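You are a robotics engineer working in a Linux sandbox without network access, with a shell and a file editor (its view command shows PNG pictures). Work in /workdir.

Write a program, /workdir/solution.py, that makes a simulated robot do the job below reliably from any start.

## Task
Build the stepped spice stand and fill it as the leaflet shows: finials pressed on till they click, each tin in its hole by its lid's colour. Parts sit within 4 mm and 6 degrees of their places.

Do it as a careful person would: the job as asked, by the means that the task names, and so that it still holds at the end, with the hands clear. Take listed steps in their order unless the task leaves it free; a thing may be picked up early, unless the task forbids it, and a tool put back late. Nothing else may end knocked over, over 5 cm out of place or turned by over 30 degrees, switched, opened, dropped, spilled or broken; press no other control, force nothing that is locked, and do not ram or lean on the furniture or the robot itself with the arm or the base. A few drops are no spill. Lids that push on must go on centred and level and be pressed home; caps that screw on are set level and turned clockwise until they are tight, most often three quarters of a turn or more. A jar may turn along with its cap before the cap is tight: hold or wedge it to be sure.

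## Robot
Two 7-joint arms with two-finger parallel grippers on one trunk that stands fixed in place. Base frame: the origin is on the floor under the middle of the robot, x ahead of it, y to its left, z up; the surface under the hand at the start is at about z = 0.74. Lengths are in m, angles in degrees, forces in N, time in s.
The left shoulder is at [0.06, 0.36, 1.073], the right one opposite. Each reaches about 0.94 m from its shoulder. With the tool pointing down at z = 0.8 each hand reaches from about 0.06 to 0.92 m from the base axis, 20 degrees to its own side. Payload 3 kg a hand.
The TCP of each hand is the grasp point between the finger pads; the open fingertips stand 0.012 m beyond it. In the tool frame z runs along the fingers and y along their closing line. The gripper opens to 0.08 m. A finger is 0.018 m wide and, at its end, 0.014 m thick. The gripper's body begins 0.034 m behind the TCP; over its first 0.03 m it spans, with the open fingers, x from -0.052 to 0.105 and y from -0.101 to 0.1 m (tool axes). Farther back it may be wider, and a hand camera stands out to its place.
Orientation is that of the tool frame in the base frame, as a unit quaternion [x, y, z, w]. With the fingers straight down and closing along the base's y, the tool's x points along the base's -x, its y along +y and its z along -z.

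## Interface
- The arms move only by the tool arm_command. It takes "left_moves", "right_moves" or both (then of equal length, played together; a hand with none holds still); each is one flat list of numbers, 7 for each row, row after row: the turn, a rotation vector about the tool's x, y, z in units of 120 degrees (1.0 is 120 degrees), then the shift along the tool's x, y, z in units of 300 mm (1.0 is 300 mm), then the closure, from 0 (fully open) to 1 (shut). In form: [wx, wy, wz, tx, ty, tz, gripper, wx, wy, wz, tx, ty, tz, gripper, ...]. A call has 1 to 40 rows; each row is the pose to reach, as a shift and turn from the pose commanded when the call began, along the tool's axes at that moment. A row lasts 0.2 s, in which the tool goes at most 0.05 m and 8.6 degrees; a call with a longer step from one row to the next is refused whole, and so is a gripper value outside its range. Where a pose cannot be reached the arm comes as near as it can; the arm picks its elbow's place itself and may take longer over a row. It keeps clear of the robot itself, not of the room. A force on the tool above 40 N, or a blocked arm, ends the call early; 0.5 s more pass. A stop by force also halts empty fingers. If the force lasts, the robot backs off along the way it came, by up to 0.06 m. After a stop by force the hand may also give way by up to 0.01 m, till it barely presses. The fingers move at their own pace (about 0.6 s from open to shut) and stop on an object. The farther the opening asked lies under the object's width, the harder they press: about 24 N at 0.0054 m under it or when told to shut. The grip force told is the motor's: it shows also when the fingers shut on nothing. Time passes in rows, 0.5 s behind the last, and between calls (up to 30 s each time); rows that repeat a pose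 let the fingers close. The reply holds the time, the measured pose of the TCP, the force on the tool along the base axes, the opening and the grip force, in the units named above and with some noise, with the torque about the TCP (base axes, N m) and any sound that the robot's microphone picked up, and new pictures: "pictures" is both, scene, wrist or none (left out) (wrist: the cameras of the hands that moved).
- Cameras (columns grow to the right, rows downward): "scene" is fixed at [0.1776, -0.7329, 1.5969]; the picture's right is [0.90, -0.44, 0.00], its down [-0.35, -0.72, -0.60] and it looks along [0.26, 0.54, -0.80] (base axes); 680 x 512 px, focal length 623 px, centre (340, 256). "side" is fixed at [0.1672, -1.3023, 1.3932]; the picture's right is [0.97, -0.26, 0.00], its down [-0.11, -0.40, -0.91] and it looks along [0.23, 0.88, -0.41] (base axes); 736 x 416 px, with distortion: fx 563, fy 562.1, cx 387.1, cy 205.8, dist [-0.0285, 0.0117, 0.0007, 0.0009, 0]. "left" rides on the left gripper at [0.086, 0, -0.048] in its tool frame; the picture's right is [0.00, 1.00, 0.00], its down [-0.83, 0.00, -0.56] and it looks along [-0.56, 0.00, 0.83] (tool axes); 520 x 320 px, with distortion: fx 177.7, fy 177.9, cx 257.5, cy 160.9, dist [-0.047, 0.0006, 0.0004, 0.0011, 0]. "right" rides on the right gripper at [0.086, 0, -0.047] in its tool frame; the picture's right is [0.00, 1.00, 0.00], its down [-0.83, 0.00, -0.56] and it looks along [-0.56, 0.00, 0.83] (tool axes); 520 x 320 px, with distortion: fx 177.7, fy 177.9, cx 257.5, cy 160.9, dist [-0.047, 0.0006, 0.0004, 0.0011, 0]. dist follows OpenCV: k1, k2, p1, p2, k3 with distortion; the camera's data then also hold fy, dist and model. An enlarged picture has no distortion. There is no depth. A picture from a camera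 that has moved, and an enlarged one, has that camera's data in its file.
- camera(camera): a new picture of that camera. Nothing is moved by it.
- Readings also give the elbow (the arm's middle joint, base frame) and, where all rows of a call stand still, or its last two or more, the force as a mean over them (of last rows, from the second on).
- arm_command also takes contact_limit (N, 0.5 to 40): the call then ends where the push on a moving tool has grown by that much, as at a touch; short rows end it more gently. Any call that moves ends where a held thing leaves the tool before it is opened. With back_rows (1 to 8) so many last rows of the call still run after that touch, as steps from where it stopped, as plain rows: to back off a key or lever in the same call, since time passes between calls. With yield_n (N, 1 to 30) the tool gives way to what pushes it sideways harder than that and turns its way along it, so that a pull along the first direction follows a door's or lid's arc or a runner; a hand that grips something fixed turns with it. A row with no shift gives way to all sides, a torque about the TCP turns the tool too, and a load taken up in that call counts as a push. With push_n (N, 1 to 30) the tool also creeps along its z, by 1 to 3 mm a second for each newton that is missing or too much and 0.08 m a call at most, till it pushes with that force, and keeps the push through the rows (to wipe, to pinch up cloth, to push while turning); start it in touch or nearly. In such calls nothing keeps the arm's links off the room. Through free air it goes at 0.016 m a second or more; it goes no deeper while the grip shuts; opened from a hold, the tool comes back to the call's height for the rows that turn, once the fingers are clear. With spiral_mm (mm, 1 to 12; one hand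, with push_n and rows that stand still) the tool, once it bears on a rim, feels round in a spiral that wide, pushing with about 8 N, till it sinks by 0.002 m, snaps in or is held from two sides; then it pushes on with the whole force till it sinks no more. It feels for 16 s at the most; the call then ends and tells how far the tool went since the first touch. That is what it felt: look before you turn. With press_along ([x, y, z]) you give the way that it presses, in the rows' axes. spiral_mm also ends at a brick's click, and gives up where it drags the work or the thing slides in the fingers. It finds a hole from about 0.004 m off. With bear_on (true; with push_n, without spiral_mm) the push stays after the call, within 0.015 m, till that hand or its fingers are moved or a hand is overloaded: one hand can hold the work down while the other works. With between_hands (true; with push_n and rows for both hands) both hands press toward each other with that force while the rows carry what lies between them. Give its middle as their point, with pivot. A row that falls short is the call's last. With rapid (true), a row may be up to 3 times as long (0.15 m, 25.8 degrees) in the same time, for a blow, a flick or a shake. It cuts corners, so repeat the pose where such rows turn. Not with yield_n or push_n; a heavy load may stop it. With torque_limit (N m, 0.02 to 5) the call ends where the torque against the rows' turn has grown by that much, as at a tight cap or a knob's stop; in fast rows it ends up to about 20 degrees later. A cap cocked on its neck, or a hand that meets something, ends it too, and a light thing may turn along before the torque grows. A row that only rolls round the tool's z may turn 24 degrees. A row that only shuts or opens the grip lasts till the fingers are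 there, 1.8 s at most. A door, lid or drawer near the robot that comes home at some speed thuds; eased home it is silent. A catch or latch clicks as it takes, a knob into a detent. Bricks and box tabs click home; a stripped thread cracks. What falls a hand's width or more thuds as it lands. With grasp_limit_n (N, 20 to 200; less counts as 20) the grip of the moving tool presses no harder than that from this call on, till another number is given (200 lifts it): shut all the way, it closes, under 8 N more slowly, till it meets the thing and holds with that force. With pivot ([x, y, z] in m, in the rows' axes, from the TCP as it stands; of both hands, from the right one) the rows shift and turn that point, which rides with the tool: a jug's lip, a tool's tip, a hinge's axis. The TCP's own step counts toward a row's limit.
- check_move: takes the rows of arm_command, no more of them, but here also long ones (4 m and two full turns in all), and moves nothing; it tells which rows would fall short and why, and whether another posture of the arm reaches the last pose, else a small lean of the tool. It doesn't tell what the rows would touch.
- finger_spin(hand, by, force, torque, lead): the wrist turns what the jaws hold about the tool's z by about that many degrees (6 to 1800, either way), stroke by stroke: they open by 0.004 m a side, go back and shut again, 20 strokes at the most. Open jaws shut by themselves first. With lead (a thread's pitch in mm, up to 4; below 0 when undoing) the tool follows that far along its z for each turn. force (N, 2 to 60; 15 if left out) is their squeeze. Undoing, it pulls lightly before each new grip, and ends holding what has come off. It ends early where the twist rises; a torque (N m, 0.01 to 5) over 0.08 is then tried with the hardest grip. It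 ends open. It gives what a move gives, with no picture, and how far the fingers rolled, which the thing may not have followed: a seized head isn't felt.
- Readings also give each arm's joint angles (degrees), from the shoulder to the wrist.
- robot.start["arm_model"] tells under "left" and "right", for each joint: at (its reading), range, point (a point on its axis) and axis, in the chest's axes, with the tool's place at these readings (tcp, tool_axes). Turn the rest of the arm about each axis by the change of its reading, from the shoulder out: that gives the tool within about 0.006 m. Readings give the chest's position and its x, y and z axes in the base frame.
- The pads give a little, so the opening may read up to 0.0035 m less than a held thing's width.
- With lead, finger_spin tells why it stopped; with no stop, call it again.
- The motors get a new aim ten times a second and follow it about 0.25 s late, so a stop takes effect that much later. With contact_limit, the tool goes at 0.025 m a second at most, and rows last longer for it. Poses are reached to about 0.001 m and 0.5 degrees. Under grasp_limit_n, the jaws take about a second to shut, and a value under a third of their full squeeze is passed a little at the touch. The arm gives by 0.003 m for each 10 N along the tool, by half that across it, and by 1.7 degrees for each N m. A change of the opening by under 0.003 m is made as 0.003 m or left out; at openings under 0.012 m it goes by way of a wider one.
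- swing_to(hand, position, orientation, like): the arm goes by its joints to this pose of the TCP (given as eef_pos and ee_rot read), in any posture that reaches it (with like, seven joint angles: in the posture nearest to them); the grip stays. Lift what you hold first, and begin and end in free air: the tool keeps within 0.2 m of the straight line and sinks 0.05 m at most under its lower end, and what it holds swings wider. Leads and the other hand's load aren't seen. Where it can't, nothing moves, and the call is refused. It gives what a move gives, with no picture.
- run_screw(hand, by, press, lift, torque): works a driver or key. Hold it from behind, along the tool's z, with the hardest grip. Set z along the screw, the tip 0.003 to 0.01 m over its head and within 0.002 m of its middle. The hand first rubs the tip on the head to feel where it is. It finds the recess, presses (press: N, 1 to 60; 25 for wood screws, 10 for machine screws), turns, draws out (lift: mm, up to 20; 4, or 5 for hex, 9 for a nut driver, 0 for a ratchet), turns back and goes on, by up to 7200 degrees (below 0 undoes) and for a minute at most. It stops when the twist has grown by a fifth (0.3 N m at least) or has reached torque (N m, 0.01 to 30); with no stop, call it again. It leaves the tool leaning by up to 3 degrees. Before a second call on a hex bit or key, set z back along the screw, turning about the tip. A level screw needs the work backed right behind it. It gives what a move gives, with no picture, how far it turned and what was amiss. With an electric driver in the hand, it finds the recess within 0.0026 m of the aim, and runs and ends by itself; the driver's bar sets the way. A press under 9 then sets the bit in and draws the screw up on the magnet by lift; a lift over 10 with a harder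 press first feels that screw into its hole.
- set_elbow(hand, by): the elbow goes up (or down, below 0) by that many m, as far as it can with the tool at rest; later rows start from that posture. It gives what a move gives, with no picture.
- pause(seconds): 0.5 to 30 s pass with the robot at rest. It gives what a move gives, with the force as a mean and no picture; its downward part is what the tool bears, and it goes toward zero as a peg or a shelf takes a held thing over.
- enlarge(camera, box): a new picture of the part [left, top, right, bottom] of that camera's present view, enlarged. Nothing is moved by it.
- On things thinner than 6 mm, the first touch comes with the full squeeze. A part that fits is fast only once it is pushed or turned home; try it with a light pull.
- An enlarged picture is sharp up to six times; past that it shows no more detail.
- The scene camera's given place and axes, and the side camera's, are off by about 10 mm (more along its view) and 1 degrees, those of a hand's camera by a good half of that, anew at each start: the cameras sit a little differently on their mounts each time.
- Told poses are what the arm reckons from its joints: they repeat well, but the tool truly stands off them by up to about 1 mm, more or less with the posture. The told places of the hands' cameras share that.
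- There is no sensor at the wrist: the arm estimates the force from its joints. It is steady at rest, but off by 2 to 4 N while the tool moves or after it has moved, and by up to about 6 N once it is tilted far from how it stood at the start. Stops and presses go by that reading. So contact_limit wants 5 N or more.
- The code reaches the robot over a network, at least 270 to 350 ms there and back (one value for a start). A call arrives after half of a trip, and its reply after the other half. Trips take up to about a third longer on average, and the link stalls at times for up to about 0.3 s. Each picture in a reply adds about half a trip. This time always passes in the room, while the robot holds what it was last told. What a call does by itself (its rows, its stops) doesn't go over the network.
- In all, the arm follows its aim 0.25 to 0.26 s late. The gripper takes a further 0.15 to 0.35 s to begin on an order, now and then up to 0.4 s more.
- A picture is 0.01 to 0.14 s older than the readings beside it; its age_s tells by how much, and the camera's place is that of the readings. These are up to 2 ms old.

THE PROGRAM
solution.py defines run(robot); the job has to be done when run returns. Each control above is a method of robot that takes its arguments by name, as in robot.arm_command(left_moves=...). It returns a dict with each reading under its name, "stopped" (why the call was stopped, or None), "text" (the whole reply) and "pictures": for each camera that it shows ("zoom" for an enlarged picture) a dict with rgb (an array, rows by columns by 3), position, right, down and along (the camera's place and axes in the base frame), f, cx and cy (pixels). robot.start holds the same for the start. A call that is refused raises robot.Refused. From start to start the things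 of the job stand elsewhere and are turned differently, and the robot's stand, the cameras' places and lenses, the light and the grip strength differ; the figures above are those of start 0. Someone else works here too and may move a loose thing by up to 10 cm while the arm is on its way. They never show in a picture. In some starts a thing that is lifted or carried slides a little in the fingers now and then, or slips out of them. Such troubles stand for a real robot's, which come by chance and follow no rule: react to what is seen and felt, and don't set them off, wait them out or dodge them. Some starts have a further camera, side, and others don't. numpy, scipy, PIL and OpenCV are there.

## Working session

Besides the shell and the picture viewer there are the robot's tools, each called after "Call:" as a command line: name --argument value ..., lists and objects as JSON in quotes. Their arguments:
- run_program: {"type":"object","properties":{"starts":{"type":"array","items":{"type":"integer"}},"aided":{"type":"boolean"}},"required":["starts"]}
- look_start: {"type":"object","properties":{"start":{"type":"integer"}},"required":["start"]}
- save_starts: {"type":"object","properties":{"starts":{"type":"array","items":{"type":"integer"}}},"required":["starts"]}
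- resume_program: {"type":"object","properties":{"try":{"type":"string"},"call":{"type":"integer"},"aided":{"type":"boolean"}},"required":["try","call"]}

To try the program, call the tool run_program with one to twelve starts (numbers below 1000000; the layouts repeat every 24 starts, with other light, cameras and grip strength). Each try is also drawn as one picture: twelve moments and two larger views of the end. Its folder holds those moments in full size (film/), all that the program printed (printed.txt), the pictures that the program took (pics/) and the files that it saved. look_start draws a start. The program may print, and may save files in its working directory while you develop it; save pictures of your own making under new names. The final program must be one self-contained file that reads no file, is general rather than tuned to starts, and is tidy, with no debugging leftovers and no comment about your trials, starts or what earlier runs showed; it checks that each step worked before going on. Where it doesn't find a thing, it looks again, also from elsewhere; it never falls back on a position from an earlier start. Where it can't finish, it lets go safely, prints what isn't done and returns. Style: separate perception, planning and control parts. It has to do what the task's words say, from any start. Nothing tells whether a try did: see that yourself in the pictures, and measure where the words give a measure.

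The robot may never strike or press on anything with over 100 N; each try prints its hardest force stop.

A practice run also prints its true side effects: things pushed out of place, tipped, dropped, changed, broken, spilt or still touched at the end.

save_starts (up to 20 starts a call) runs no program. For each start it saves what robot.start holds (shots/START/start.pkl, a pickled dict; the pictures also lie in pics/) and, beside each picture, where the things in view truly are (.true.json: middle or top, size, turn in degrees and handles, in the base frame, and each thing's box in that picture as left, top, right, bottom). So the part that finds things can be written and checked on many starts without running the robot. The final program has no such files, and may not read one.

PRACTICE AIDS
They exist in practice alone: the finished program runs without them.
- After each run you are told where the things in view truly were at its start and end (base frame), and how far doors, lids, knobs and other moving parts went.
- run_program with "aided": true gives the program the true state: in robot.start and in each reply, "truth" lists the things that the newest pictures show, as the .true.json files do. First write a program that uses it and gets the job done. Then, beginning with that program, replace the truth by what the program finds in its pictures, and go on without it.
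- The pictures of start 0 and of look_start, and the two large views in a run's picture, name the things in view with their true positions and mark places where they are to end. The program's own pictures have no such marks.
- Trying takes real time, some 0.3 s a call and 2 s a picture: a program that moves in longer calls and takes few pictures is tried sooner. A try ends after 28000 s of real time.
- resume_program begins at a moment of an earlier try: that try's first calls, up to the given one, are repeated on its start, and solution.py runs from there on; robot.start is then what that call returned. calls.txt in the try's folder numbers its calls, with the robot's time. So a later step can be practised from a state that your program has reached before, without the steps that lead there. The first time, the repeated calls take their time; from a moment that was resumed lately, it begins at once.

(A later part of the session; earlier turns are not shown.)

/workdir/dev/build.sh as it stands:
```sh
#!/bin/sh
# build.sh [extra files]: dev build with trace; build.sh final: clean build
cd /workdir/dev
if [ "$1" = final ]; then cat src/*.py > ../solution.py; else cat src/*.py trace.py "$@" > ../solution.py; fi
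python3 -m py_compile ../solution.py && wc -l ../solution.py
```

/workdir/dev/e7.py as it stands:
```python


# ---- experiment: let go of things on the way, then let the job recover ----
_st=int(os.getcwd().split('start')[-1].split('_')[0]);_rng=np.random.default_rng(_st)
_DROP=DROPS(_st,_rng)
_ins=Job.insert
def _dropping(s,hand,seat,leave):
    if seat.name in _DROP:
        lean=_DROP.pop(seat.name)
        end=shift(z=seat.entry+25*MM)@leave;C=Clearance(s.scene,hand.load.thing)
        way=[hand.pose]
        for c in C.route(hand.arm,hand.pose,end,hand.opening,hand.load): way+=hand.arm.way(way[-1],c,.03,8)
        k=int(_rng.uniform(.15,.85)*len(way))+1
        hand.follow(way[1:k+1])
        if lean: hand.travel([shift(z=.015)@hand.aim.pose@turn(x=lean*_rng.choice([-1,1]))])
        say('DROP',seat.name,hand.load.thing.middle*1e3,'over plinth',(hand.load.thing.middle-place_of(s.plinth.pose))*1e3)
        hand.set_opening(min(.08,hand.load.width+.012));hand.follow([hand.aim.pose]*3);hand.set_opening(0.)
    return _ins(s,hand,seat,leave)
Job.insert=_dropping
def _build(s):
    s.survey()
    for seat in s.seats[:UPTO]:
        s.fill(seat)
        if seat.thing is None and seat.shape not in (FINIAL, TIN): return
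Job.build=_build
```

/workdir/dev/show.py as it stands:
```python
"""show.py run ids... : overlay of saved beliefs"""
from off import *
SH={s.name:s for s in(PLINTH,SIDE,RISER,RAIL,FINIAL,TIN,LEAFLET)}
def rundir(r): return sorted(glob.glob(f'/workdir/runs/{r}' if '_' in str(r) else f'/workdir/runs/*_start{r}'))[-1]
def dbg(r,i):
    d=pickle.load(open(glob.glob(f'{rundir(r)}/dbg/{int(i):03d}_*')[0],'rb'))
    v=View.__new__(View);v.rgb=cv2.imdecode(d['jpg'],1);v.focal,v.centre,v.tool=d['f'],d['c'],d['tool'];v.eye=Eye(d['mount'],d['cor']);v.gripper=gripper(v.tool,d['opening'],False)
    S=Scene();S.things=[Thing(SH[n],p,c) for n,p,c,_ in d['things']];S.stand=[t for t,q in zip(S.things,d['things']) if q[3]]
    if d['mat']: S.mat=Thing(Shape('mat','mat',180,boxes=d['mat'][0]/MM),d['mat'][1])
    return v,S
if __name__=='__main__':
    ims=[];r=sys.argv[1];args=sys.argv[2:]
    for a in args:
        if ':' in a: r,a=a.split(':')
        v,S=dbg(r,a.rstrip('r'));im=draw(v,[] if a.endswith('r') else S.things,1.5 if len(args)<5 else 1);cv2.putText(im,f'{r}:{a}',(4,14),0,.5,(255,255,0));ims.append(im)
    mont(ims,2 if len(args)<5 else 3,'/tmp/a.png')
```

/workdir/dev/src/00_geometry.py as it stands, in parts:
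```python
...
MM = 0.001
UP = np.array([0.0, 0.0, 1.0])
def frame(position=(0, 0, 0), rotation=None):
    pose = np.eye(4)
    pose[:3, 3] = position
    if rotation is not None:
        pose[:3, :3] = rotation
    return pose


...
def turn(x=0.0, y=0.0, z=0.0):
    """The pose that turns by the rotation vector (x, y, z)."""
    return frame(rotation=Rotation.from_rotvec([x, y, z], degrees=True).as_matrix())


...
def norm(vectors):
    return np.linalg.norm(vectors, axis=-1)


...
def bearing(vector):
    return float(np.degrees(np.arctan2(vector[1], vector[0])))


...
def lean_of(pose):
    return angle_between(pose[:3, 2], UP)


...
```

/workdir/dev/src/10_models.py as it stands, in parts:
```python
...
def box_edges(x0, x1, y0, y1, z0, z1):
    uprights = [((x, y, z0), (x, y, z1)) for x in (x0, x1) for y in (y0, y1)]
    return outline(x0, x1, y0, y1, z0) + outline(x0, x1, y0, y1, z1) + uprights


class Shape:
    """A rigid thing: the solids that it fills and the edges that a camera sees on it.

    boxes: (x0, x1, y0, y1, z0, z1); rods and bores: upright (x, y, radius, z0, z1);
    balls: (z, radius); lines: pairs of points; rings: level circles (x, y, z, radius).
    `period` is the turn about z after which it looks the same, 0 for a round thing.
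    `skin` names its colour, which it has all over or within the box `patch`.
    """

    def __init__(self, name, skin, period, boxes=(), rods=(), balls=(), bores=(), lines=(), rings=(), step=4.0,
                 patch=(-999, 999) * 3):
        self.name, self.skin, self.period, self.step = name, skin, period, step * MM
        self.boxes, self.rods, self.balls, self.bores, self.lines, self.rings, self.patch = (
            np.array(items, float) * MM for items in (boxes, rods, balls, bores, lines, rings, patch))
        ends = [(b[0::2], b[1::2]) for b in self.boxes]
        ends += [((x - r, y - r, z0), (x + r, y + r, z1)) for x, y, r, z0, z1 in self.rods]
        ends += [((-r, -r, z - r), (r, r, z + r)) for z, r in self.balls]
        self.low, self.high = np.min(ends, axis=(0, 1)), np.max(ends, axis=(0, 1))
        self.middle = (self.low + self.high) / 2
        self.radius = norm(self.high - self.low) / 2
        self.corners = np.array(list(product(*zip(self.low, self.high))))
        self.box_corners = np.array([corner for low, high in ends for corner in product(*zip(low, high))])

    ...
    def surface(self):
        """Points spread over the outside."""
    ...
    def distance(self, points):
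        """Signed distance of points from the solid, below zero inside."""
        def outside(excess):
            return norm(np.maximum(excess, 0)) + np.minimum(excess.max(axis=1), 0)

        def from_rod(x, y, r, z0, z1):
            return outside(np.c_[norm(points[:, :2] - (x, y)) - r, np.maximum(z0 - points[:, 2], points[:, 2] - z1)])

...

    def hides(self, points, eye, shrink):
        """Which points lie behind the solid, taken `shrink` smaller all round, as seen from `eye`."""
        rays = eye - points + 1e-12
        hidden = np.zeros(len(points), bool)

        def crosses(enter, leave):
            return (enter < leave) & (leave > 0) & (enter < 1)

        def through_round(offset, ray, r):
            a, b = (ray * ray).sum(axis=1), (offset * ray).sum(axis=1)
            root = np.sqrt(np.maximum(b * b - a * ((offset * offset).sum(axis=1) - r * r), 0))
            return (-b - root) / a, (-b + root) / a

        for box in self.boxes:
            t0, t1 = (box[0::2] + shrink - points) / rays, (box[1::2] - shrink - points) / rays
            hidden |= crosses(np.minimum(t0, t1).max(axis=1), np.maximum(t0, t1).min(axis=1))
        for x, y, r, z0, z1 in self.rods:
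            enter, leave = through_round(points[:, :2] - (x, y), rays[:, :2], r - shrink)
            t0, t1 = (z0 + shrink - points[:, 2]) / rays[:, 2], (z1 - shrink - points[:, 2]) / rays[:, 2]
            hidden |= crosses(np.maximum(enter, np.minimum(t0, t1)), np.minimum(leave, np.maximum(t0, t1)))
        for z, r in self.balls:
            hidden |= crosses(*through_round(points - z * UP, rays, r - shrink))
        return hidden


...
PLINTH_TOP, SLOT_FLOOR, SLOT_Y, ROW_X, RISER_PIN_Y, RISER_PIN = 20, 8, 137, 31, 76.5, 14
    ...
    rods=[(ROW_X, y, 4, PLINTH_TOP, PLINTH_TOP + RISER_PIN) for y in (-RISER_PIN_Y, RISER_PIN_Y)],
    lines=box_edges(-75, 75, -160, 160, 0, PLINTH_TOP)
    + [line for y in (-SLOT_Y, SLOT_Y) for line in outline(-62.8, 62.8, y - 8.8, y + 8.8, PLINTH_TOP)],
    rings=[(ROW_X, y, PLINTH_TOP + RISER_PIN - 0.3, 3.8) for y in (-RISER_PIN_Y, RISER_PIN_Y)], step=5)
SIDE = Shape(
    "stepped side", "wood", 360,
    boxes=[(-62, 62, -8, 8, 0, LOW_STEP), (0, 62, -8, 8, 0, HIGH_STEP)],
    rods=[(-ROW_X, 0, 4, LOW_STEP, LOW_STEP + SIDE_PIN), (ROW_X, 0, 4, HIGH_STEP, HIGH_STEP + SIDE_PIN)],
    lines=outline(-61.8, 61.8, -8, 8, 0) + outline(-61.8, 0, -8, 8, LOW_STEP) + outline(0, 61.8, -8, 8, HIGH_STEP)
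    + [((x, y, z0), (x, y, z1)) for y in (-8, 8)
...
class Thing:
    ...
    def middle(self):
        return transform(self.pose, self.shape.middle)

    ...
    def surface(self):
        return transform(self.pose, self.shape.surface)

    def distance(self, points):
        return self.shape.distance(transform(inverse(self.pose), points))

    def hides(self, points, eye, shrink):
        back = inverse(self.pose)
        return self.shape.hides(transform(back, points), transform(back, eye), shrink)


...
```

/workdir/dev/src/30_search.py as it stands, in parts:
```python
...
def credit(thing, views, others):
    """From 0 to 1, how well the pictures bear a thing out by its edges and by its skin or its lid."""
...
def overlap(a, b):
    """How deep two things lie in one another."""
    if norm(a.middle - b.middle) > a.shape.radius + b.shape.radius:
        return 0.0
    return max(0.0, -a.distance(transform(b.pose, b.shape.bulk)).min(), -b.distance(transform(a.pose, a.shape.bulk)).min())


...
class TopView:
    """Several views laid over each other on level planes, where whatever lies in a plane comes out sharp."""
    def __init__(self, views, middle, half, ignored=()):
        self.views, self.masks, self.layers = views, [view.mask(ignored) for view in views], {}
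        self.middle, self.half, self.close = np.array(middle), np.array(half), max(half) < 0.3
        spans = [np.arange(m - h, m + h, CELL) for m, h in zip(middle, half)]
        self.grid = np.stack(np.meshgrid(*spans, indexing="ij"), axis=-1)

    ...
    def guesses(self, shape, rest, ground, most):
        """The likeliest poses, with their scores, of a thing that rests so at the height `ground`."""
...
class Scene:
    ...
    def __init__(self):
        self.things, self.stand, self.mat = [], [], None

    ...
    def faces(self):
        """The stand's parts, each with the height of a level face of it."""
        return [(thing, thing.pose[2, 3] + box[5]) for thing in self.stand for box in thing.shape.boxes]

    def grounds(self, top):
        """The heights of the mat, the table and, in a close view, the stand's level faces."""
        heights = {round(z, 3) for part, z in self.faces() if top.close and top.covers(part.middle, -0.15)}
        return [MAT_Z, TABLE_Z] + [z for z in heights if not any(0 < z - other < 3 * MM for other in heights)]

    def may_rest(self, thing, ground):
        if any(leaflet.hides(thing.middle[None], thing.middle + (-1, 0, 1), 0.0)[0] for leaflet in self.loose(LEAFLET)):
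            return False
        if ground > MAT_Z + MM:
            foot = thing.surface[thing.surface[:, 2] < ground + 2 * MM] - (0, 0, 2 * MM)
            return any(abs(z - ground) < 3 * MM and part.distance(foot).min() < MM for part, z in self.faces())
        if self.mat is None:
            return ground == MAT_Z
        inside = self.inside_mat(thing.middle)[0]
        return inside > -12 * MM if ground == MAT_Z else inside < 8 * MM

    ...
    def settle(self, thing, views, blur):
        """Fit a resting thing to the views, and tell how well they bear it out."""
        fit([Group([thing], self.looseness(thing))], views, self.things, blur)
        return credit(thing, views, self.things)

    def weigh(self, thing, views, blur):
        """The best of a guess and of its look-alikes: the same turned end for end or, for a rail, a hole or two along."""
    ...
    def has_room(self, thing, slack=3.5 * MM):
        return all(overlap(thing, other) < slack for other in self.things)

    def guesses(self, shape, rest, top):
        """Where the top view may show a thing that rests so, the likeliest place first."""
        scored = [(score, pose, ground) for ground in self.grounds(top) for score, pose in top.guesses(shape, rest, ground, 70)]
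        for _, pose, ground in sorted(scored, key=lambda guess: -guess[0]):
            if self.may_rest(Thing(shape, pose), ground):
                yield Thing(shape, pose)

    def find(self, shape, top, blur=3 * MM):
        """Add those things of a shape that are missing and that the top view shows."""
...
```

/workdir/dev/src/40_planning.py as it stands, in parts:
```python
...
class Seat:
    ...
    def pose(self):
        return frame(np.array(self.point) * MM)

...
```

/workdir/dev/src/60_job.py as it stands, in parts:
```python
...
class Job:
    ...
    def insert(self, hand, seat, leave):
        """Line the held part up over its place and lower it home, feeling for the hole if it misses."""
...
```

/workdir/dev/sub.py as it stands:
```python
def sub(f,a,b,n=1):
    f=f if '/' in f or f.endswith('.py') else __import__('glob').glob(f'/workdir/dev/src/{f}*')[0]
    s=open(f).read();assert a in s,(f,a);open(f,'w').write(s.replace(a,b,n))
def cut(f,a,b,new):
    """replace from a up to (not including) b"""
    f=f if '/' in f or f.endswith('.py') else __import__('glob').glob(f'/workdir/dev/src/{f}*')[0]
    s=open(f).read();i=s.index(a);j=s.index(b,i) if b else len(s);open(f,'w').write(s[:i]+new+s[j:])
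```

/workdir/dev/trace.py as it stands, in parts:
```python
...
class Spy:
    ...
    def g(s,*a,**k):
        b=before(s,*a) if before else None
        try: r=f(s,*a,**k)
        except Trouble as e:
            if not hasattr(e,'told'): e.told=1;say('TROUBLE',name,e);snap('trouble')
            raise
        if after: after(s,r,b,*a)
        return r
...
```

```bash
cd /workdir/dev && cat > /tmp/t8.py <<'E'
import sys;sys.path.insert(0,'/workdir/dev')
from show import *
run='019_start7';v,S=dbg(run,26);V=[dbg(run,i)[0] for i in (26,27,28)]
for l in(-90,-80,-70,-60):
    t=Thing(SIDE,frame((.427,-.203,.788))@turn(z=3)@turn(x=l)@frame(-SIDE.middle));w=S.settle(t,V,3*MM);print(l,t.middle,lean_of(t.pose),w,S.has_room(t),overlap(t,S.stand[0]),t.surface[:,2].min())
top=TopView(V,(.43,-.24),(.19,.22),[]);print(S.grounds(top))
for rest in range(7):
    G=list(S.guesses(SIDE,rest,top));print(rest,[(k,g.middle,round(bearing(g.pose[:3,0])),round(overlap(g,S.stand[0])*1e3,1),round(S.weigh(g,V,3*MM)[0],2)) for k,g in enumerate(G) if norm(g.middle[:2]-(.427,-.203))<.015][:2])
E
python3 /tmp/t8.py
```

```text
-90 [ 0.428 -0.203  0.789] 73.65775147219398 0.7349659324361104 False 0.004103479077187649 0.7689220716441042
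-80 [ 0.428 -0.203  0.789] 73.58150289103382 0.7347961591901364 False 0.004135439013654856 0.7688900890447714
-70 [ 0.428 -0.203  0.789] 73.5198309809382 0.732972568176648 False 0.004174917577394837 0.7688505852143382
-60 [ 0.428 -0.203  0.789] 73.45582338599903 0.7311738682214418 False 0.004179777904179987 0.7688457360100271
[0.752, 0.74, np.float64(0.773), np.float64(0.803), np.float64(0.838)]
0 [(23, array([ 0.431, -0.205,  0.799]), 0, np.float64(10.0), np.float64(0.3))]
1 [(2, array([ 0.431, -0.209,  0.781]), -175, np.float64(0.0), np.float64(0.41)), (3, array([ 0.431, -0.2  ,  0.781]), 0, np.float64(5.6), np.float64(0.41))]
2 [(0, array([ 0.431, -0.207,  0.781]), 0, np.float64(4.6), np.float64(0.74)), (8, array([ 0.418, -0.203,  0.76 ]), -91, np.float64(9.8), np.float64(0.55))]
3 [(4, array([ 0.427, -0.21 ,  0.791]), 178, 0.0, np.float64(0.36)), (6, array([ 0.432, -0.215,  0.77 ]), -178, np.float64(10.0), np.float64(0.43))]
4 [(0, array([ 0.428, -0.208,  0.791]), 2, np.float64(3.8), np.float64(0.53)), (3, array([ 0.43 , -0.206,  0.77 ]), 5, np.float64(10.0), np.float64(0.74))]
5 [(3, array([ 0.429, -0.202,  0.792]), -175, np.float64(0.3), np.float64(0.39)), (7, array([ 0.412, -0.205,  0.792]), 178, np.float64(0.4), np.float64(0.36))]
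6 [(0, array([ 0.428, -0.203,  0.792]), 3, np.float64(0.1), np.float64(0.73)), (1, array([ 0.44 , -0.206,  0.771]), 6, np.float64(10.0), np.float64(0.42))]
```

```bash
cd /workdir/dev && python3 - <<'E'
from sub import *
sub('10','''    boxes: (x0, x1, y0, y1, z0, z1); rods and bores''','''    boxes and slots: (x0, x1, y0, y1, z0, z1); rods and bores''')
cut('10','    def __init__(self, name, skin','        ends = [(b[0::2]','''    def __init__(self, name, skin, period, boxes=(), rods=(), balls=(), slots=(), bores=(), lines=(), rings=(),
                 step=4.0, patch=(-999, 999) * 3):
        self.name, self.skin, self.period, self.step = name, skin, period, step * MM
        self.boxes, self.rods, self.balls, self.slots, self.bores, self.lines, self.rings, self.patch = (
            np.array(items, float) * MM for items in (boxes, rods, balls, slots, bores, lines, rings, patch))
''')
cut('10','        def from_rod(x, y, r','    def hides(self, points, eye, shrink):\n        """Which','''        def from_box(box):
            return outside(np.maximum(box[0::2] - points, points - box[1::2]))

        def from_rod(rod):
            x, y, r, z0, z1 = rod
            return outside(np.c_[norm(points[:, :2] - (x, y)) - r, np.maximum(z0 - points[:, 2], points[:, 2] - z1)])

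        solids = [*map(from_box, self.boxes), *map(from_rod, self.rods)]
        solids += [norm(points - z * UP) - r for z, r in self.balls]
        hollows = [*map(from_box, self.slots), *map(from_rod, self.bores)]
        return np.max([np.min(solids, axis=0)] + [-gap for gap in hollows], axis=0)

''')
sub('10','''    lines=box_edges(-75, 75, -160, 160, 0, PLINTH_TOP)
''','''    slots=[(-62.8, 62.8, y - 8.8, y + 8.8, SLOT_FLOOR, 50) for y in (-SLOT_Y, SLOT_Y)],
    lines=box_edges(-75, 75, -160, 160, 0, PLINTH_TOP)
''')
sub('30','''        return [(thing, thing.pose[2, 3] + box[5]) for thing in self.stand for box in thing.shape.boxes]''','''        faces = [(thing, box[5]) for thing in self.stand for box in thing.shape.boxes]
        faces += [(thing, slot[4]) for thing in self.stand for slot in thing.shape.slots]
        return [(thing, thing.pose[2, 3] + z) for thing, z in faces]''')
sub('30','''            return any(abs(z - ground) < 3 * MM and part.distance(foot).min() < MM for part, z in self.faces())''','''            return any(abs(z - ground) < 3 * MM and -4 * MM < part.distance(foot).min() < MM for part, z in self.faces())''')
E
cat > /tmp/t8.py <<'E'
import sys;sys.path.insert(0,'/workdir/dev')
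from show import *
for run,ids,c in(('019_start7',(26,27,28),(.43,-.24)),('019_start2',(26,27,28),(.37,-.22)),('018_start17',(22,23,24),(.51,.07))):
    v,S=dbg(run,ids[0]);V=[dbg(run,i)[0] for i in ids]
    if '17' in run: S.things.pop()
    n=len(S.things);t0=time.time()
    S.find(SIDE,TopView(V,c,(.19,.22),[]));print(run,[(t.middle,lean_of(t.pose),credit(t,V,S.things)) for t in S.things[n:]],time.time()-t0)
# a seated side, forgotten
run='019_start7';v,S=dbg(run,32);V=[dbg(run,i)[0] for i in (32,33,34)];t=S.stand.pop();S.things.remove(t);n=len(S.things)
S.find(SIDE,TopView(V,(.39,-.08),(.19,.22),[]));print(t.middle,[(t.middle,lean_of(t.pose),credit(t,V,S.things)) for t in S.things[n:]])
E
python3 /tmp/t8.py
```

```text
019_start7 [(array([ 0.428, -0.203,  0.789]), 73.5224067652251, np.float64(0.7324911989597307))] 30.24065661430359
019_start2 [(array([ 0.372, -0.271,  0.771]), 111.67407426381249, np.float64(0.8628611635343207))] 16.124630451202393
018_start17 [(array([0.498, 0.018, 0.819]), 0.4115531371077431, np.float64(0.7610172446456899))] 1.2811152935028076
[0.414 0.033 0.808] [(array([0.414, 0.033, 0.808]), 0.18916617959250864, np.float64(0.7216727711973935)), (array([ 0.428, -0.203,  0.789]), 73.66876588188211, np.float64(0.739535838587643))]
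```

```bash
cd /workdir/dev && cat > /tmp/d1.py <<'E'

UPTO=9
def DROPS(st,r):
    return {r.choice(['left side','right side']):12, r.choice(['riser','front rail','back rail']):0, r.choice(['front left finial','back right finial','back left finial']):0}
E
./build.sh /tmp/d1.py e7.py
```

```text
1853 ../solution.py
```

Call:
run_program --starts '[0,2,3,6,7,9]'

```text
start 0: the program ran to its end; ended at 392 s after 213 calls; force stops 0; side effects: none; picture: runs/020_start0/film.png
truly, at the start (base frame, m): rack plinth middle [0.407, -0.065, 0.769], turned -92.0 degrees; stepped side middle [0.392, -0.265, 0.799], turned -92.0 degrees; stepped side middle [0.391, -0.315, 0.799], turned -92.0 degrees; riser block middle [0.448, -0.472, 0.768], turned -71.0 degrees; holed rail middle [0.54, -0.069, 0.756], turned -92.0 degrees; holed rail middle [0.643, -0.068, 0.756], turned -99.0 degrees; basil tin middle [0.564, 0.144, 0.792], turned -107.0 degrees; caraway tin middle [0.43, 0.214, 0.792], turned -90.0 degrees; chilli tin middle [0.499, 0.225, 0.792], turned -1.0 degrees; fennel tin middle [0.663, 0.122, 0.792], turned -6.0 degrees; juniper tin middle [0.362, 0.216, 0.792], turned -90.0 degrees; mace tin middle [0.496, 0.146, 0.792], turned -73.0 degrees; mustard tin middle [0.651, 0.238, 0.792], turned -158.0 degrees; nigella tin middle [0.33, 0.156, 0.792], turned -135.0 degrees; sesame tin middle [0.566, 0.211, 0.792], turned -73.0 degrees; sumac tin middle [0.388, 0.147, 0.792], turned 82.0 degrees
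truly, at the end (base frame, m): rack plinth middle [0.408, -0.065, 0.769], turned -92.0 degrees; stepped side middle [0.412, 0.072, 0.807], turned -92.0 degrees; stepped side middle [0.403, -0.202, 0.807], turned -92.0 degrees; riser block middle [0.439, -0.065, 0.789], turned -92.0 degrees; holed rail middle [0.377, -0.064, 0.806], turned 88.0 degrees; holed rail middle [0.439, -0.066, 0.841], turned -92.0 degrees; basil tin middle [0.564, 0.144, 0.792], turned -107.0 degrees; caraway tin middle [0.43, 0.214, 0.792], turned -90.0 degrees; chilli tin middle [0.499, 0.225, 0.792], turned -1.0 degrees; fennel tin middle [0.663, 0.122, 0.792], turned -6.0 degrees; juniper tin middle [0.362, 0.216, 0.792], turned -90.0 degrees; mace tin middle [0.496, 0.146, 0.792], turned -73.0 degrees; mustard tin middle [0.651, 0.238, 0.792], turned -158.0 degrees; nigella tin middle [0.33, 0.156, 0.792], turned -135.0 degrees; sesame tin middle [0.566, 0.211, 0.792], turned -73.0 degrees; sumac tin middle [0.388, 0.147, 0.792], turned 82.0 degrees
right side: the stepped side slipped out of the fingers
front rail: the holed rail slipped out of the fingers
back right finial: the finial slipped out of the fingers
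not done: green tin, brown tin, red tin, teal tin, blue tin, orange tin, yellow tin, black tin, white tin, purple tin
seated 9 t 392.3 cpu 33

start 2: the program ran to its end; ended at 305 s after 133 calls; force stops 0; side effects: none; picture: runs/020_start2/film.png
truly, at the start (base frame, m): rack plinth middle [0.361, -0.088, 0.769], turned -87.0 degrees; stepped side middle [0.36, -0.288, 0.799], turned -87.0 degrees; stepped side middle [0.363, -0.338, 0.799], turned -87.0 degrees; riser block middle [0.399, -0.49, 0.767], turned 155.0 degrees; holed rail middle [0.494, -0.082, 0.756], turned -87.0 degrees; holed rail middle [0.58, -0.078, 0.756], turned -87.0 degrees; basil tin middle [0.501, 0.119, 0.792], turned -143.0 degrees; caraway tin middle [0.342, 0.292, 0.758], turned -179.0 degrees; chilli tin middle [0.432, 0.195, 0.792], turned -68.0 degrees; fennel tin middle [0.58, 0.108, 0.792], turned -153.0 degrees; juniper tin middle [0.268, 0.209, 0.792], turned 87.0 degrees; mace tin middle [0.435, 0.129, 0.792], turned -68.0 degrees; mustard tin middle [0.561, 0.232, 0.792], turned 1.0 degrees; nigella tin middle [0.299, 0.122, 0.792], turned -85.0 degrees; sesame tin middle [0.499, 0.199, 0.792], turned -68.0 degrees; sumac tin middle [0.358, 0.134, 0.792], turned -98.0 degrees
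truly, at the end (base frame, m): rack plinth middle [0.361, -0.088, 0.769], turned -87.0 degrees; stepped side middle [0.356, 0.049, 0.807], turned -88.0 degrees; stepped side middle [0.364, -0.307, 0.76], turned -76.0 degrees; riser block middle [0.399, -0.49, 0.767], turned 155.0 degrees; holed rail middle [0.494, -0.082, 0.756], turned -87.0 degrees; holed rail middle [0.58, -0.078, 0.756], turned -87.0 degrees; basil tin middle [0.501, 0.119, 0.792], turned -143.0 degrees; caraway tin middle [0.342, 0.292, 0.758], turned -179.0 degrees; chilli tin middle [0.432, 0.195, 0.792], turned -68.0 degrees; fennel tin middle [0.58, 0.108, 0.792], turned -153.0 degrees; juniper tin middle [0.268, 0.209, 0.792], turned 87.0 degrees; mace tin middle [0.435, 0.129, 0.792], turned -68.0 degrees; mustard tin middle [0.561, 0.232, 0.792], turned 1.0 degrees; nigella tin middle [0.299, 0.122, 0.792], turned -85.0 degrees; sesame tin middle [0.499, 0.199, 0.792], turned -68.0 degrees; sumac tin middle [0.358, 0.134, 0.792], turned -98.0 degrees
right side: the stepped side slipped out of the fingers
right side: the fingers met something on their way to the stepped side
right side: the fingers met something on their way to the stepped side
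right side: the fingers met something on their way to the stepped side
right side: the fingers met something on their way to the stepped side
right side: the fingers met something on their way to the stepped side
right side: the fingers met something on their way to the stepped side
right side: the fingers met something on their way to the stepped side
not done: right side, riser, front rail, back rail, front left finial, front right finial, back left finial, back right finial, green tin, brown tin, red tin, teal tin, blue tin, orange tin, yellow tin, black tin, white tin, purple tin
seated 1 t 305.3 cpu 48

start 3: the program ran to its end; ended at 246 s after 108 calls; force stops 0; side effects: none; picture: runs/020_start3/film.png
truly, at the start (base frame, m): rack plinth middle [0.408, -0.043, 0.769], turned -90.0 degrees; stepped side middle [0.399, -0.243, 0.799], turned -90.0 degrees; stepped side middle [0.4, -0.293, 0.799], turned -90.0 degrees; riser block middle [0.57, -0.391, 0.769], turned -6.0 degrees; holed rail middle [0.541, -0.042, 0.756], turned -90.0 degrees; holed rail middle [0.627, -0.041, 0.756], turned -90.0 degrees; basil tin middle [0.564, 0.154, 0.792], turned -136.0 degrees; caraway tin middle [0.421, 0.237, 0.792], turned -88.0 degrees; chilli tin middle [0.49, 0.341, 0.758], turned -178.0 degrees; fennel tin middle [0.625, 0.172, 0.792], turned -105.0 degrees; juniper tin middle [0.327, 0.291, 0.78], turned 39.0 degrees; mace tin middle [0.489, 0.171, 0.792], turned -71.0 degrees; mustard tin middle [0.625, 0.239, 0.792], turned -105.0 degrees; nigella tin middle [0.332, 0.21, 0.792], turned -160.0 degrees; sesame tin middle [0.557, 0.239, 0.792], turned -71.0 degrees; sumac tin middle [0.403, 0.167, 0.792], turned -139.0 degrees
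truly, at the end (base frame, m): rack plinth middle [0.408, -0.043, 0.769], turned -90.0 degrees; stepped side middle [0.407, 0.094, 0.807], turned -89.0 degrees; stepped side middle [0.411, -0.189, 0.78], turned 32.0 degrees; riser block middle [0.57, -0.391, 0.769], turned -6.0 degrees; holed rail middle [0.541, -0.042, 0.756], turned -90.0 degrees; holed rail middle [0.627, -0.041, 0.756], turned -90.0 degrees; basil tin middle [0.564, 0.154, 0.792], turned -136.0 degrees; caraway tin middle [0.421, 0.237, 0.792], turned -88.0 degrees; chilli tin middle [0.49, 0.341, 0.758], turned -178.0 degrees; fennel tin middle [0.625, 0.172, 0.792], turned -105.0 degrees; juniper tin middle [0.327, 0.291, 0.78], turned 39.0 degrees; mace tin middle [0.489, 0.171, 0.792], turned -71.0 degrees; mustard tin middle [0.625, 0.239, 0.792], turned -105.0 degrees; nigella tin middle [0.332, 0.21, 0.792], turned -160.0 degrees; sesame tin middle [0.557, 0.239, 0.792], turned -71.0 degrees; sumac tin middle [0.403, 0.167, 0.792], turned -139.0 degrees
right side: the stepped side slipped out of the fingers
right side: the stepped side slipped out of the fingers
right side: no way to take the right side
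right side: no way to take the right side
right side: no way to take the right side
right side: no way to take the right side
right side: no way to take the right side
right side: no way to take the right side
not done: right side, riser, front rail, back rail, front left finial, front right finial, back left finial, back right finial, green tin, brown tin, red tin, teal tin, blue tin, orange tin, yellow tin, black tin, white tin, purple tin
seated 1 t 246.3 cpu 74

start 6: the program ran to its end; ended at 451 s after 227 calls; force stops 0; side effects: none; picture: runs/020_start6/film.png
truly, at the start (base frame, m): rack plinth middle [0.354, -0.156, 0.769], turned -91.0 degrees; stepped side middle [0.34, -0.356, 0.799], turned -91.0 degrees; stepped side middle [0.339, -0.406, 0.799], turned -91.0 degrees; riser block middle [0.524, -0.519, 0.769], turned 5.0 degrees; holed rail middle [0.487, -0.158, 0.756], turned -91.0 degrees; holed rail middle [0.573, -0.16, 0.756], turned -91.0 degrees; basil tin middle [0.509, 0.054, 0.792], turned -106.0 degrees; caraway tin middle [0.369, 0.144, 0.792], turned 152.0 degrees; chilli tin middle [0.432, 0.151, 0.792], turned -81.0 degrees; fennel tin middle [0.583, 0.09, 0.792], turned 170.0 degrees; juniper tin middle [0.271, 0.155, 0.792], turned 110.0 degrees; mace tin middle [0.441, 0.056, 0.792], turned -72.0 degrees; mustard tin middle [0.615, 0.207, 0.758], turned 1.0 degrees; nigella tin middle [0.305, 0.058, 0.792], turned -89.0 degrees; sesame tin middle [0.538, 0.152, 0.792], turned -26.0 degrees; sumac tin middle [0.382, 0.059, 0.792], turned 107.0 degrees
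truly, at the end (base frame, m): rack plinth middle [0.354, -0.156, 0.769], turned -91.0 degrees; stepped side middle [0.351, -0.293, 0.807], turned -92.0 degrees; stepped side middle [0.357, -0.018, 0.807], turned -91.0 degrees; riser block middle [0.385, -0.156, 0.789], turned 89.0 degrees; holed rail middle [0.385, -0.156, 0.841], turned 89.0 degrees; holed rail middle [0.323, -0.155, 0.806], turned 89.0 degrees; basil tin middle [0.509, 0.054, 0.792], turned -106.0 degrees; caraway tin middle [0.369, 0.144, 0.792], turned 152.0 degrees; chilli tin middle [0.432, 0.151, 0.792], turned -81.0 degrees; fennel tin middle [0.583, 0.09, 0.792], turned 170.0 degrees; juniper tin middle [0.271, 0.155, 0.792], turned 110.0 degrees; mace tin middle [0.441, 0.056, 0.792], turned -72.0 degrees; mustard tin middle [0.615, 0.207, 0.758], turned 1.0 degrees; nigella tin middle [0.305, 0.058, 0.792], turned -89.0 degrees; sesame tin middle [0.538, 0.152, 0.792], turned -26.0 degrees; sumac tin middle [0.382, 0.059, 0.792], turned 107.0 degrees
left side: the stepped side slipped out of the fingers
front rail: the holed rail slipped out of the fingers
back right finial: the finial slipped out of the fingers
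not done: green tin, brown tin, red tin, teal tin, blue tin, orange tin, yellow tin, black tin, white tin, purple tin
seated 9 t 450.9 cpu 35

start 7: the program ran to its end; ended at 436 s after 220 calls; force stops 0; side effects: none; picture: runs/020_start7/film.png
truly, at the start (base frame, m): rack plinth middle [0.421, -0.104, 0.769], turned -87.0 degrees; stepped side middle [0.423, -0.304, 0.799], turned -87.0 degrees; stepped side middle [0.426, -0.354, 0.799], turned -87.0 degrees; riser block middle [0.539, -0.481, 0.769], turned -31.0 degrees; holed rail middle [0.554, -0.096, 0.756], turned -87.0 degrees; holed rail middle [0.64, -0.091, 0.756], turned -87.0 degrees; basil tin middle [0.596, 0.092, 0.792], turned 178.0 degrees; caraway tin middle [0.428, 0.2, 0.792], turned -12.0 degrees; chilli tin middle [0.488, 0.181, 0.792], turned -68.0 degrees; fennel tin middle [0.65, 0.104, 0.792], turned -80.0 degrees; juniper tin middle [0.32, 0.273, 0.758], turned -177.0 degrees; mace tin middle [0.492, 0.114, 0.792], turned -68.0 degrees; mustard tin middle [0.654, 0.175, 0.792], turned 148.0 degrees; nigella tin middle [0.356, 0.106, 0.792], turned -85.0 degrees; sesame tin middle [0.554, 0.214, 0.792], turned 168.0 degrees; sumac tin middle [0.424, 0.11, 0.792], turned -102.0 degrees
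truly, at the end (base frame, m): rack plinth middle [0.422, -0.104, 0.769], turned -87.0 degrees; stepped side middle [0.414, 0.033, 0.807], turned -87.0 degrees; stepped side middle [0.43, -0.241, 0.807], turned -87.0 degrees; riser block middle [0.453, -0.103, 0.789], turned 93.0 degrees; holed rail middle [0.453, -0.102, 0.841], turned 93.0 degrees; holed rail middle [0.392, -0.106, 0.806], turned -87.0 degrees; basil tin middle [0.596, 0.092, 0.792], turned 178.0 degrees; caraway tin middle [0.428, 0.2, 0.792], turned -12.0 degrees; chilli tin middle [0.488, 0.181, 0.792], turned -68.0 degrees; fennel tin middle [0.65, 0.104, 0.792], turned -80.0 degrees; juniper tin middle [0.32, 0.273, 0.758], turned -177.0 degrees; mace tin middle [0.492, 0.114, 0.792], turned -68.0 degrees; mustard tin middle [0.654, 0.175, 0.792], turned 148.0 degrees; nigella tin middle [0.356, 0.106, 0.792], turned -85.0 degrees; sesame tin middle [0.554, 0.214, 0.792], turned 168.0 degrees; sumac tin middle [0.424, 0.11, 0.792], turned -102.0 degrees
right side: the stepped side slipped out of the fingers
front rail: the holed rail slipped out of the fingers
back left finial: the finial slipped out of the fingers
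not done: green tin, brown tin, red tin, teal tin, blue tin, orange tin, yellow tin, black tin, white tin, purple tin
seated 9 t 436.2 cpu 64

start 9: the program ran to its end; ended at 495 s after 246 calls; force stops 0; side effects: none; picture: runs/020_start9/film.png
truly, at the start (base frame, m): rack plinth middle [0.433, -0.044, 0.769], turned -91.0 degrees; stepped side middle [0.42, -0.244, 0.799], turned -91.0 degrees; stepped side middle [0.419, -0.294, 0.799], turned -91.0 degrees; riser block middle [0.433, -0.451, 0.764], turned 180.0 degrees; holed rail middle [0.566, -0.046, 0.756], turned -91.0 degrees; holed rail middle [0.652, -0.048, 0.756], turned -91.0 degrees; basil tin middle [0.588, 0.166, 0.792], turned -106.0 degrees; caraway tin middle [0.453, 0.236, 0.792], turned -89.0 degrees; chilli tin middle [0.521, 0.234, 0.792], turned -72.0 degrees; fennel tin middle [0.656, 0.165, 0.792], turned -106.0 degrees; juniper tin middle [0.368, 0.253, 0.792], turned -6.0 degrees; mace tin middle [0.52, 0.167, 0.792], turned -72.0 degrees; mustard tin middle [0.683, 0.232, 0.792], turned 153.0 degrees; nigella tin middle [0.384, 0.17, 0.792], turned -89.0 degrees; sesame tin middle [0.589, 0.233, 0.792], turned -72.0 degrees; sumac tin middle [0.452, 0.169, 0.792], turned -106.0 degrees
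truly, at the end (base frame, m): rack plinth middle [0.435, -0.044, 0.769], turned -91.0 degrees; stepped side middle [0.438, 0.093, 0.807], turned -91.0 degrees; stepped side middle [0.433, -0.181, 0.807], turned -91.0 degrees; riser block middle [0.466, -0.044, 0.789], turned -91.0 degrees; holed rail middle [0.405, -0.044, 0.806], turned 89.0 degrees; holed rail middle [0.467, -0.045, 0.841], turned -91.0 degrees; basil tin middle [0.588, 0.166, 0.792], turned -106.0 degrees; caraway tin middle [0.454, 0.236, 0.792], turned -89.0 degrees; chilli tin middle [0.522, 0.234, 0.792], turned -72.0 degrees; fennel tin middle [0.656, 0.165, 0.792], turned -106.0 degrees; juniper tin middle [0.368, 0.253, 0.792], turned -6.0 degrees; mace tin middle [0.52, 0.167, 0.792], turned -72.0 degrees; mustard tin middle [0.683, 0.232, 0.792], turned 153.0 degrees; nigella tin middle [0.384, 0.17, 0.792], turned -89.0 degrees; sesame tin middle [0.589, 0.233, 0.792], turned -72.0 degrees; sumac tin middle [0.452, 0.169, 0.792], turned -106.0 degrees
left side: the stepped side slipped out of the fingers
back rail: the holed rail isn't where it was
back rail: the holed rail slipped out of the fingers
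back left finial: the finial slipped out of the fingers
not done: green tin, brown tin, red tin, teal tin, blue tin, orange tin, yellow tin, black tin, white tin, purple tin
seated 9 t 494.9 cpu 72
```

```bash
cd /workdir/dev && for s in 2 3 6 7 9; do echo "== $s"; W=160 ./tr $s | grep -E "TROUBLE|INSPECT|SETDOWN|ROLLED|TAKE.*lean [1-9][0-9]" | uniq -f2 | head -$([ $s = 2 ] && echo 6 || echo 10); done; W=200 ./tr 2 "TAKE.*lean [1-9][0-9]" 4;  W=200 ./tr 3 "TAKE.*lean [1-9][0-9]" 12
```

```text
== 2
 129.4 c60 TROUBLE bring the stepped side slipped out of the fingers
 137.7 c66 INSPECT [0.37 -0.22] gone [] new [('stepped side', [372.0, -272.0, 771.0], 112)] missing {} #26
 137.7 c66 TAKE stepped side right 3.1 [31. 6. 54.] at [372.23 -271.5 770.53] lean 112 96 93
 176.9 c74 SETDOWN
 176.9 c74 TAKE stepped side right 4.7 [31. 8. 58.] at [364.35 -309.33 759.23] lean 90 -87 138
 188.4 c78 TROUBLE take the fingers met something on their way to the stepped side
== 3
 129.8 c60 TROUBLE bring the stepped side slipped out of the fingers
 136.6 c66 INSPECT [0.41 -0.18] gone [] new [('stepped side', [411.0, -227.0, 772.0], 111)] missing {} #26
 136.6 c66 TAKE stepped side right 4.3 [31. 6. 54.] at [410.9 -226.53 771.61] lean 111 -86 91
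 171.5 c71 TROUBLE set_down the stepped side slipped out of the fingers
 178.4 c77 INSPECT [0.4 -0.19] gone [] new [('stepped side', [412.0, -189.0, 779.0], 91)] missing {} #31
 178.4 c77 TROUBLE bring no way to take the right side
 195.7 c83 INSPECT [0.41 -0.19] gone [] new [] missing {} #35
 195.7 c83 TROUBLE bring no way to take the right side
 206.5 c89 INSPECT [0.41 -0.19] gone [] new [] missing {} #39
 206.5 c89 TROUBLE bring no way to take the right side
== 6
 108.9 c48 TROUBLE bring the stepped side slipped out of the fingers
 115.7 c54 INSPECT [0.34 -0.28] gone [] new [('stepped side', [345.0, -275.0, 821.0], 0)] missing {} #22
 203.2 c103 TROUBLE bring the holed rail slipped out of the fingers
 210.4 c109 INSPECT [0.49 -0.16] gone [] new [('holed rail', [488.0, -158.0, 756.0], 1)] missing {} #44
 409.6 c206 TROUBLE bring the finial slipped out of the fingers
 417.5 c212 INSPECT [0.38 -0.29] gone [] new [('finial', [428.0, -345.0, 764.0], 0)] missing {} #79
== 7
 126.0 c60 TROUBLE bring the stepped side slipped out of the fingers
 132.9 c66 INSPECT [0.43 -0.24] gone [] new [('stepped side', [428.0, -203.0, 789.0], 73)] missing {} #26
 132.9 c66 TAKE stepped side right 2.9 [31. -8. 58.] at [428.32 -203.34 788.91] lean 73 93 93
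 182.7 c74 SETDOWN
 247.7 c113 TROUBLE bring the holed rail slipped out of the fingers
 254.2 c119 INSPECT [0.61 -0.09] gone [] new [('holed rail', [614.0, -92.0, 757.0], 0)] missing {} #45
 375.1 c187 TROUBLE bring the finial slipped out of the fingers
 382.5 c193 INSPECT [0.63 -0.21] gone [] new [('finial', [630.0, -213.0, 764.0], 0)] missing {} #74
== 9
 104.7 c47 TROUBLE bring the stepped side slipped out of the fingers
 111.5 c53 INSPECT [0.43 -0.04] gone [] new [('stepped side', [431.0, -35.0, 819.0], 0)] missing {} #22
 185.2 c78 TAKE riser block right 3.6 [0. 0. 23.] at [433.23 -450.33 765.36] lean 15 0 89
 247.4 c116 TROUBLE take the holed rail isn't where it was
 255.8 c122 INSPECT [0.65 -0.05] gone [] new [('holed rail', [600.0, -44.0, 756.0], 0)] missing {} #50
 281.8 c133 TROUBLE bring the holed rail slipped out of the fingers
 289.4 c139 INSPECT [0.5 -0.04] gone [] new [('holed rail', [522.0, -42.0, 802.0], 20)] missing {} #56
 289.4 c139 TAKE holed rail left 5.7 [0. 0. 14.2] at [521.59 -41.79 801.77] lean 20 -130 -1
 416.0 c203 TROUBLE bring the finial slipped out of the fingers
 423.9 c209 INSPECT [0.54 -0.03] gone [] new [('finial', [536.0, -33.0, 764.0], 0)] missing {} #79
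 137.7 c66 TAKE stepped side right 3.1 [31. 6. 54.] at [372.23 -271.5 770.53] lean 112 96 93
 162.8 c67 arm r 15 [-137.3 -164.9 204.5] -> [404.8 -296.6 823.2] F [0.7, 0.9, -0.2] w 0.0736 0.1
 166.4 c69 arm r 11 [-0.8 -0. 53.] {'contact_limit': 10} -> [404.2 -276.1 774.4] F [0.3, -1.2, 1.3] w 0.0736 0.1
 168.6 c70 arm r 2 [0. 0. 0.] -> [404.2 -276.2 774.4] F [0.2, -1.3, 1.4] w 0.0614 32.1
 136.6 c66 TAKE stepped side right 4.3 [31. 6. 54.] at [410.9 -226.53 771.61] lean 111 -86 91
 161.7 c67 arm r 14 [-136.4 -164.9 204.5] -> [442.3 -251.4 823.8] F [-3.5, 0.5, -0.4] w 0.0741 0.1
 165.3 c69 arm r 11 [-0. -0.9 52.1] {'contact_limit': 10} -> [441.4 -232.6 776.] F [-1.8, 1.6, 0.6] w 0.0741 0.0
 167.4 c70 arm r 2 [0. 0. 0.] -> [441.4 -232.7 776.] F [-1.8, 1.7, 0.7] w 0.0615 34.6
 167.4 c70 TOOK stepped side moved [-0.53 -0.07 -0.24 -0.03 -0.21 -0.2] cr 0.91 #29
 171.5 c71 arm r 20 [123.2 -41.7 -18.2] -> [406.3 -157.4 836.2] F [-1.3, 0.6, 0.1] w 0.0014 0.0 stopped in row 15 (right hand): the held thing left the tool
 171.5 c71 TROUBLE set_down the stepped side slipped out of the fingers
 173.8 c72 arm r 7 [41.2 -40.4 -250.3] -> [368.2 -276.3 1061.5] F [-0.6, -0.8, -0.6] w 0.0 27.5
 176.0 c74 arm r 5 [-114.9 90.2 -36.8] -> [489.7 -185.6 1060.1] F [-1.2, -2.6, -2.4] w 0.0 27.1
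 178.4 c76 arm r 5 [115.1 89.7 37.] -> [368.4 -95.8 1061.] F [-1.4, 1.1, -0.7] w 0.0 27.2
 178.4 c77 INSPECT [0.4 -0.19] gone [] new [('stepped side', [412.0, -189.0, 779.0], 91)] missing {} #31
 178.4 c77 TROUBLE bring no way to take the right side
```

```bash
cd /workdir/dev && W=200 ./tr 2 "176.9 c74 TAKE" 5; ls ../runs/020_start2/dbg | sed -n '29,33p'; python3 show.py 2 30 3:29 3:32 3:33; grep -c . ../runs/020_start3/calls.txt; sed -n '71p' ../runs/020_start3/calls.txt | cut -c1-300
```

```text
 176.9 c74 TAKE stepped side right 4.7 [31. 8. 58.] at [364.35 -309.33 759.23] lean 90 -87 138
 182.3 c75 arm r 20 [2.8 -0.1 -12.6] -> [395.8 -317. 815.] F [-0.4, -0.7, -0.4] w 0.0746 0.0
 185.3 c76 arm r 11 [-5.5 -8.6 14.9] -> [395.8 -318.6 797.5] F [1.0, 0.5, 0.3] w 0.0746 0.0
 188.4 c78 arm r 7 [-21.8 -0.5 21.5] {'contact_limit': 10} -> [395.2 -319.1 769.9] F [2.1, -1.0, -0.5] w 0.0746 0.1 stopped in row 7 (right hand): LIM
 188.4 c78 TROUBLE take the fingers met something on their way to the stepped side
029_take.pkl
030_trouble.pkl
031_inspect.pkl
032_inspect.pkl
033_inspect.pkl
108
71 171.5 s arm_command
```

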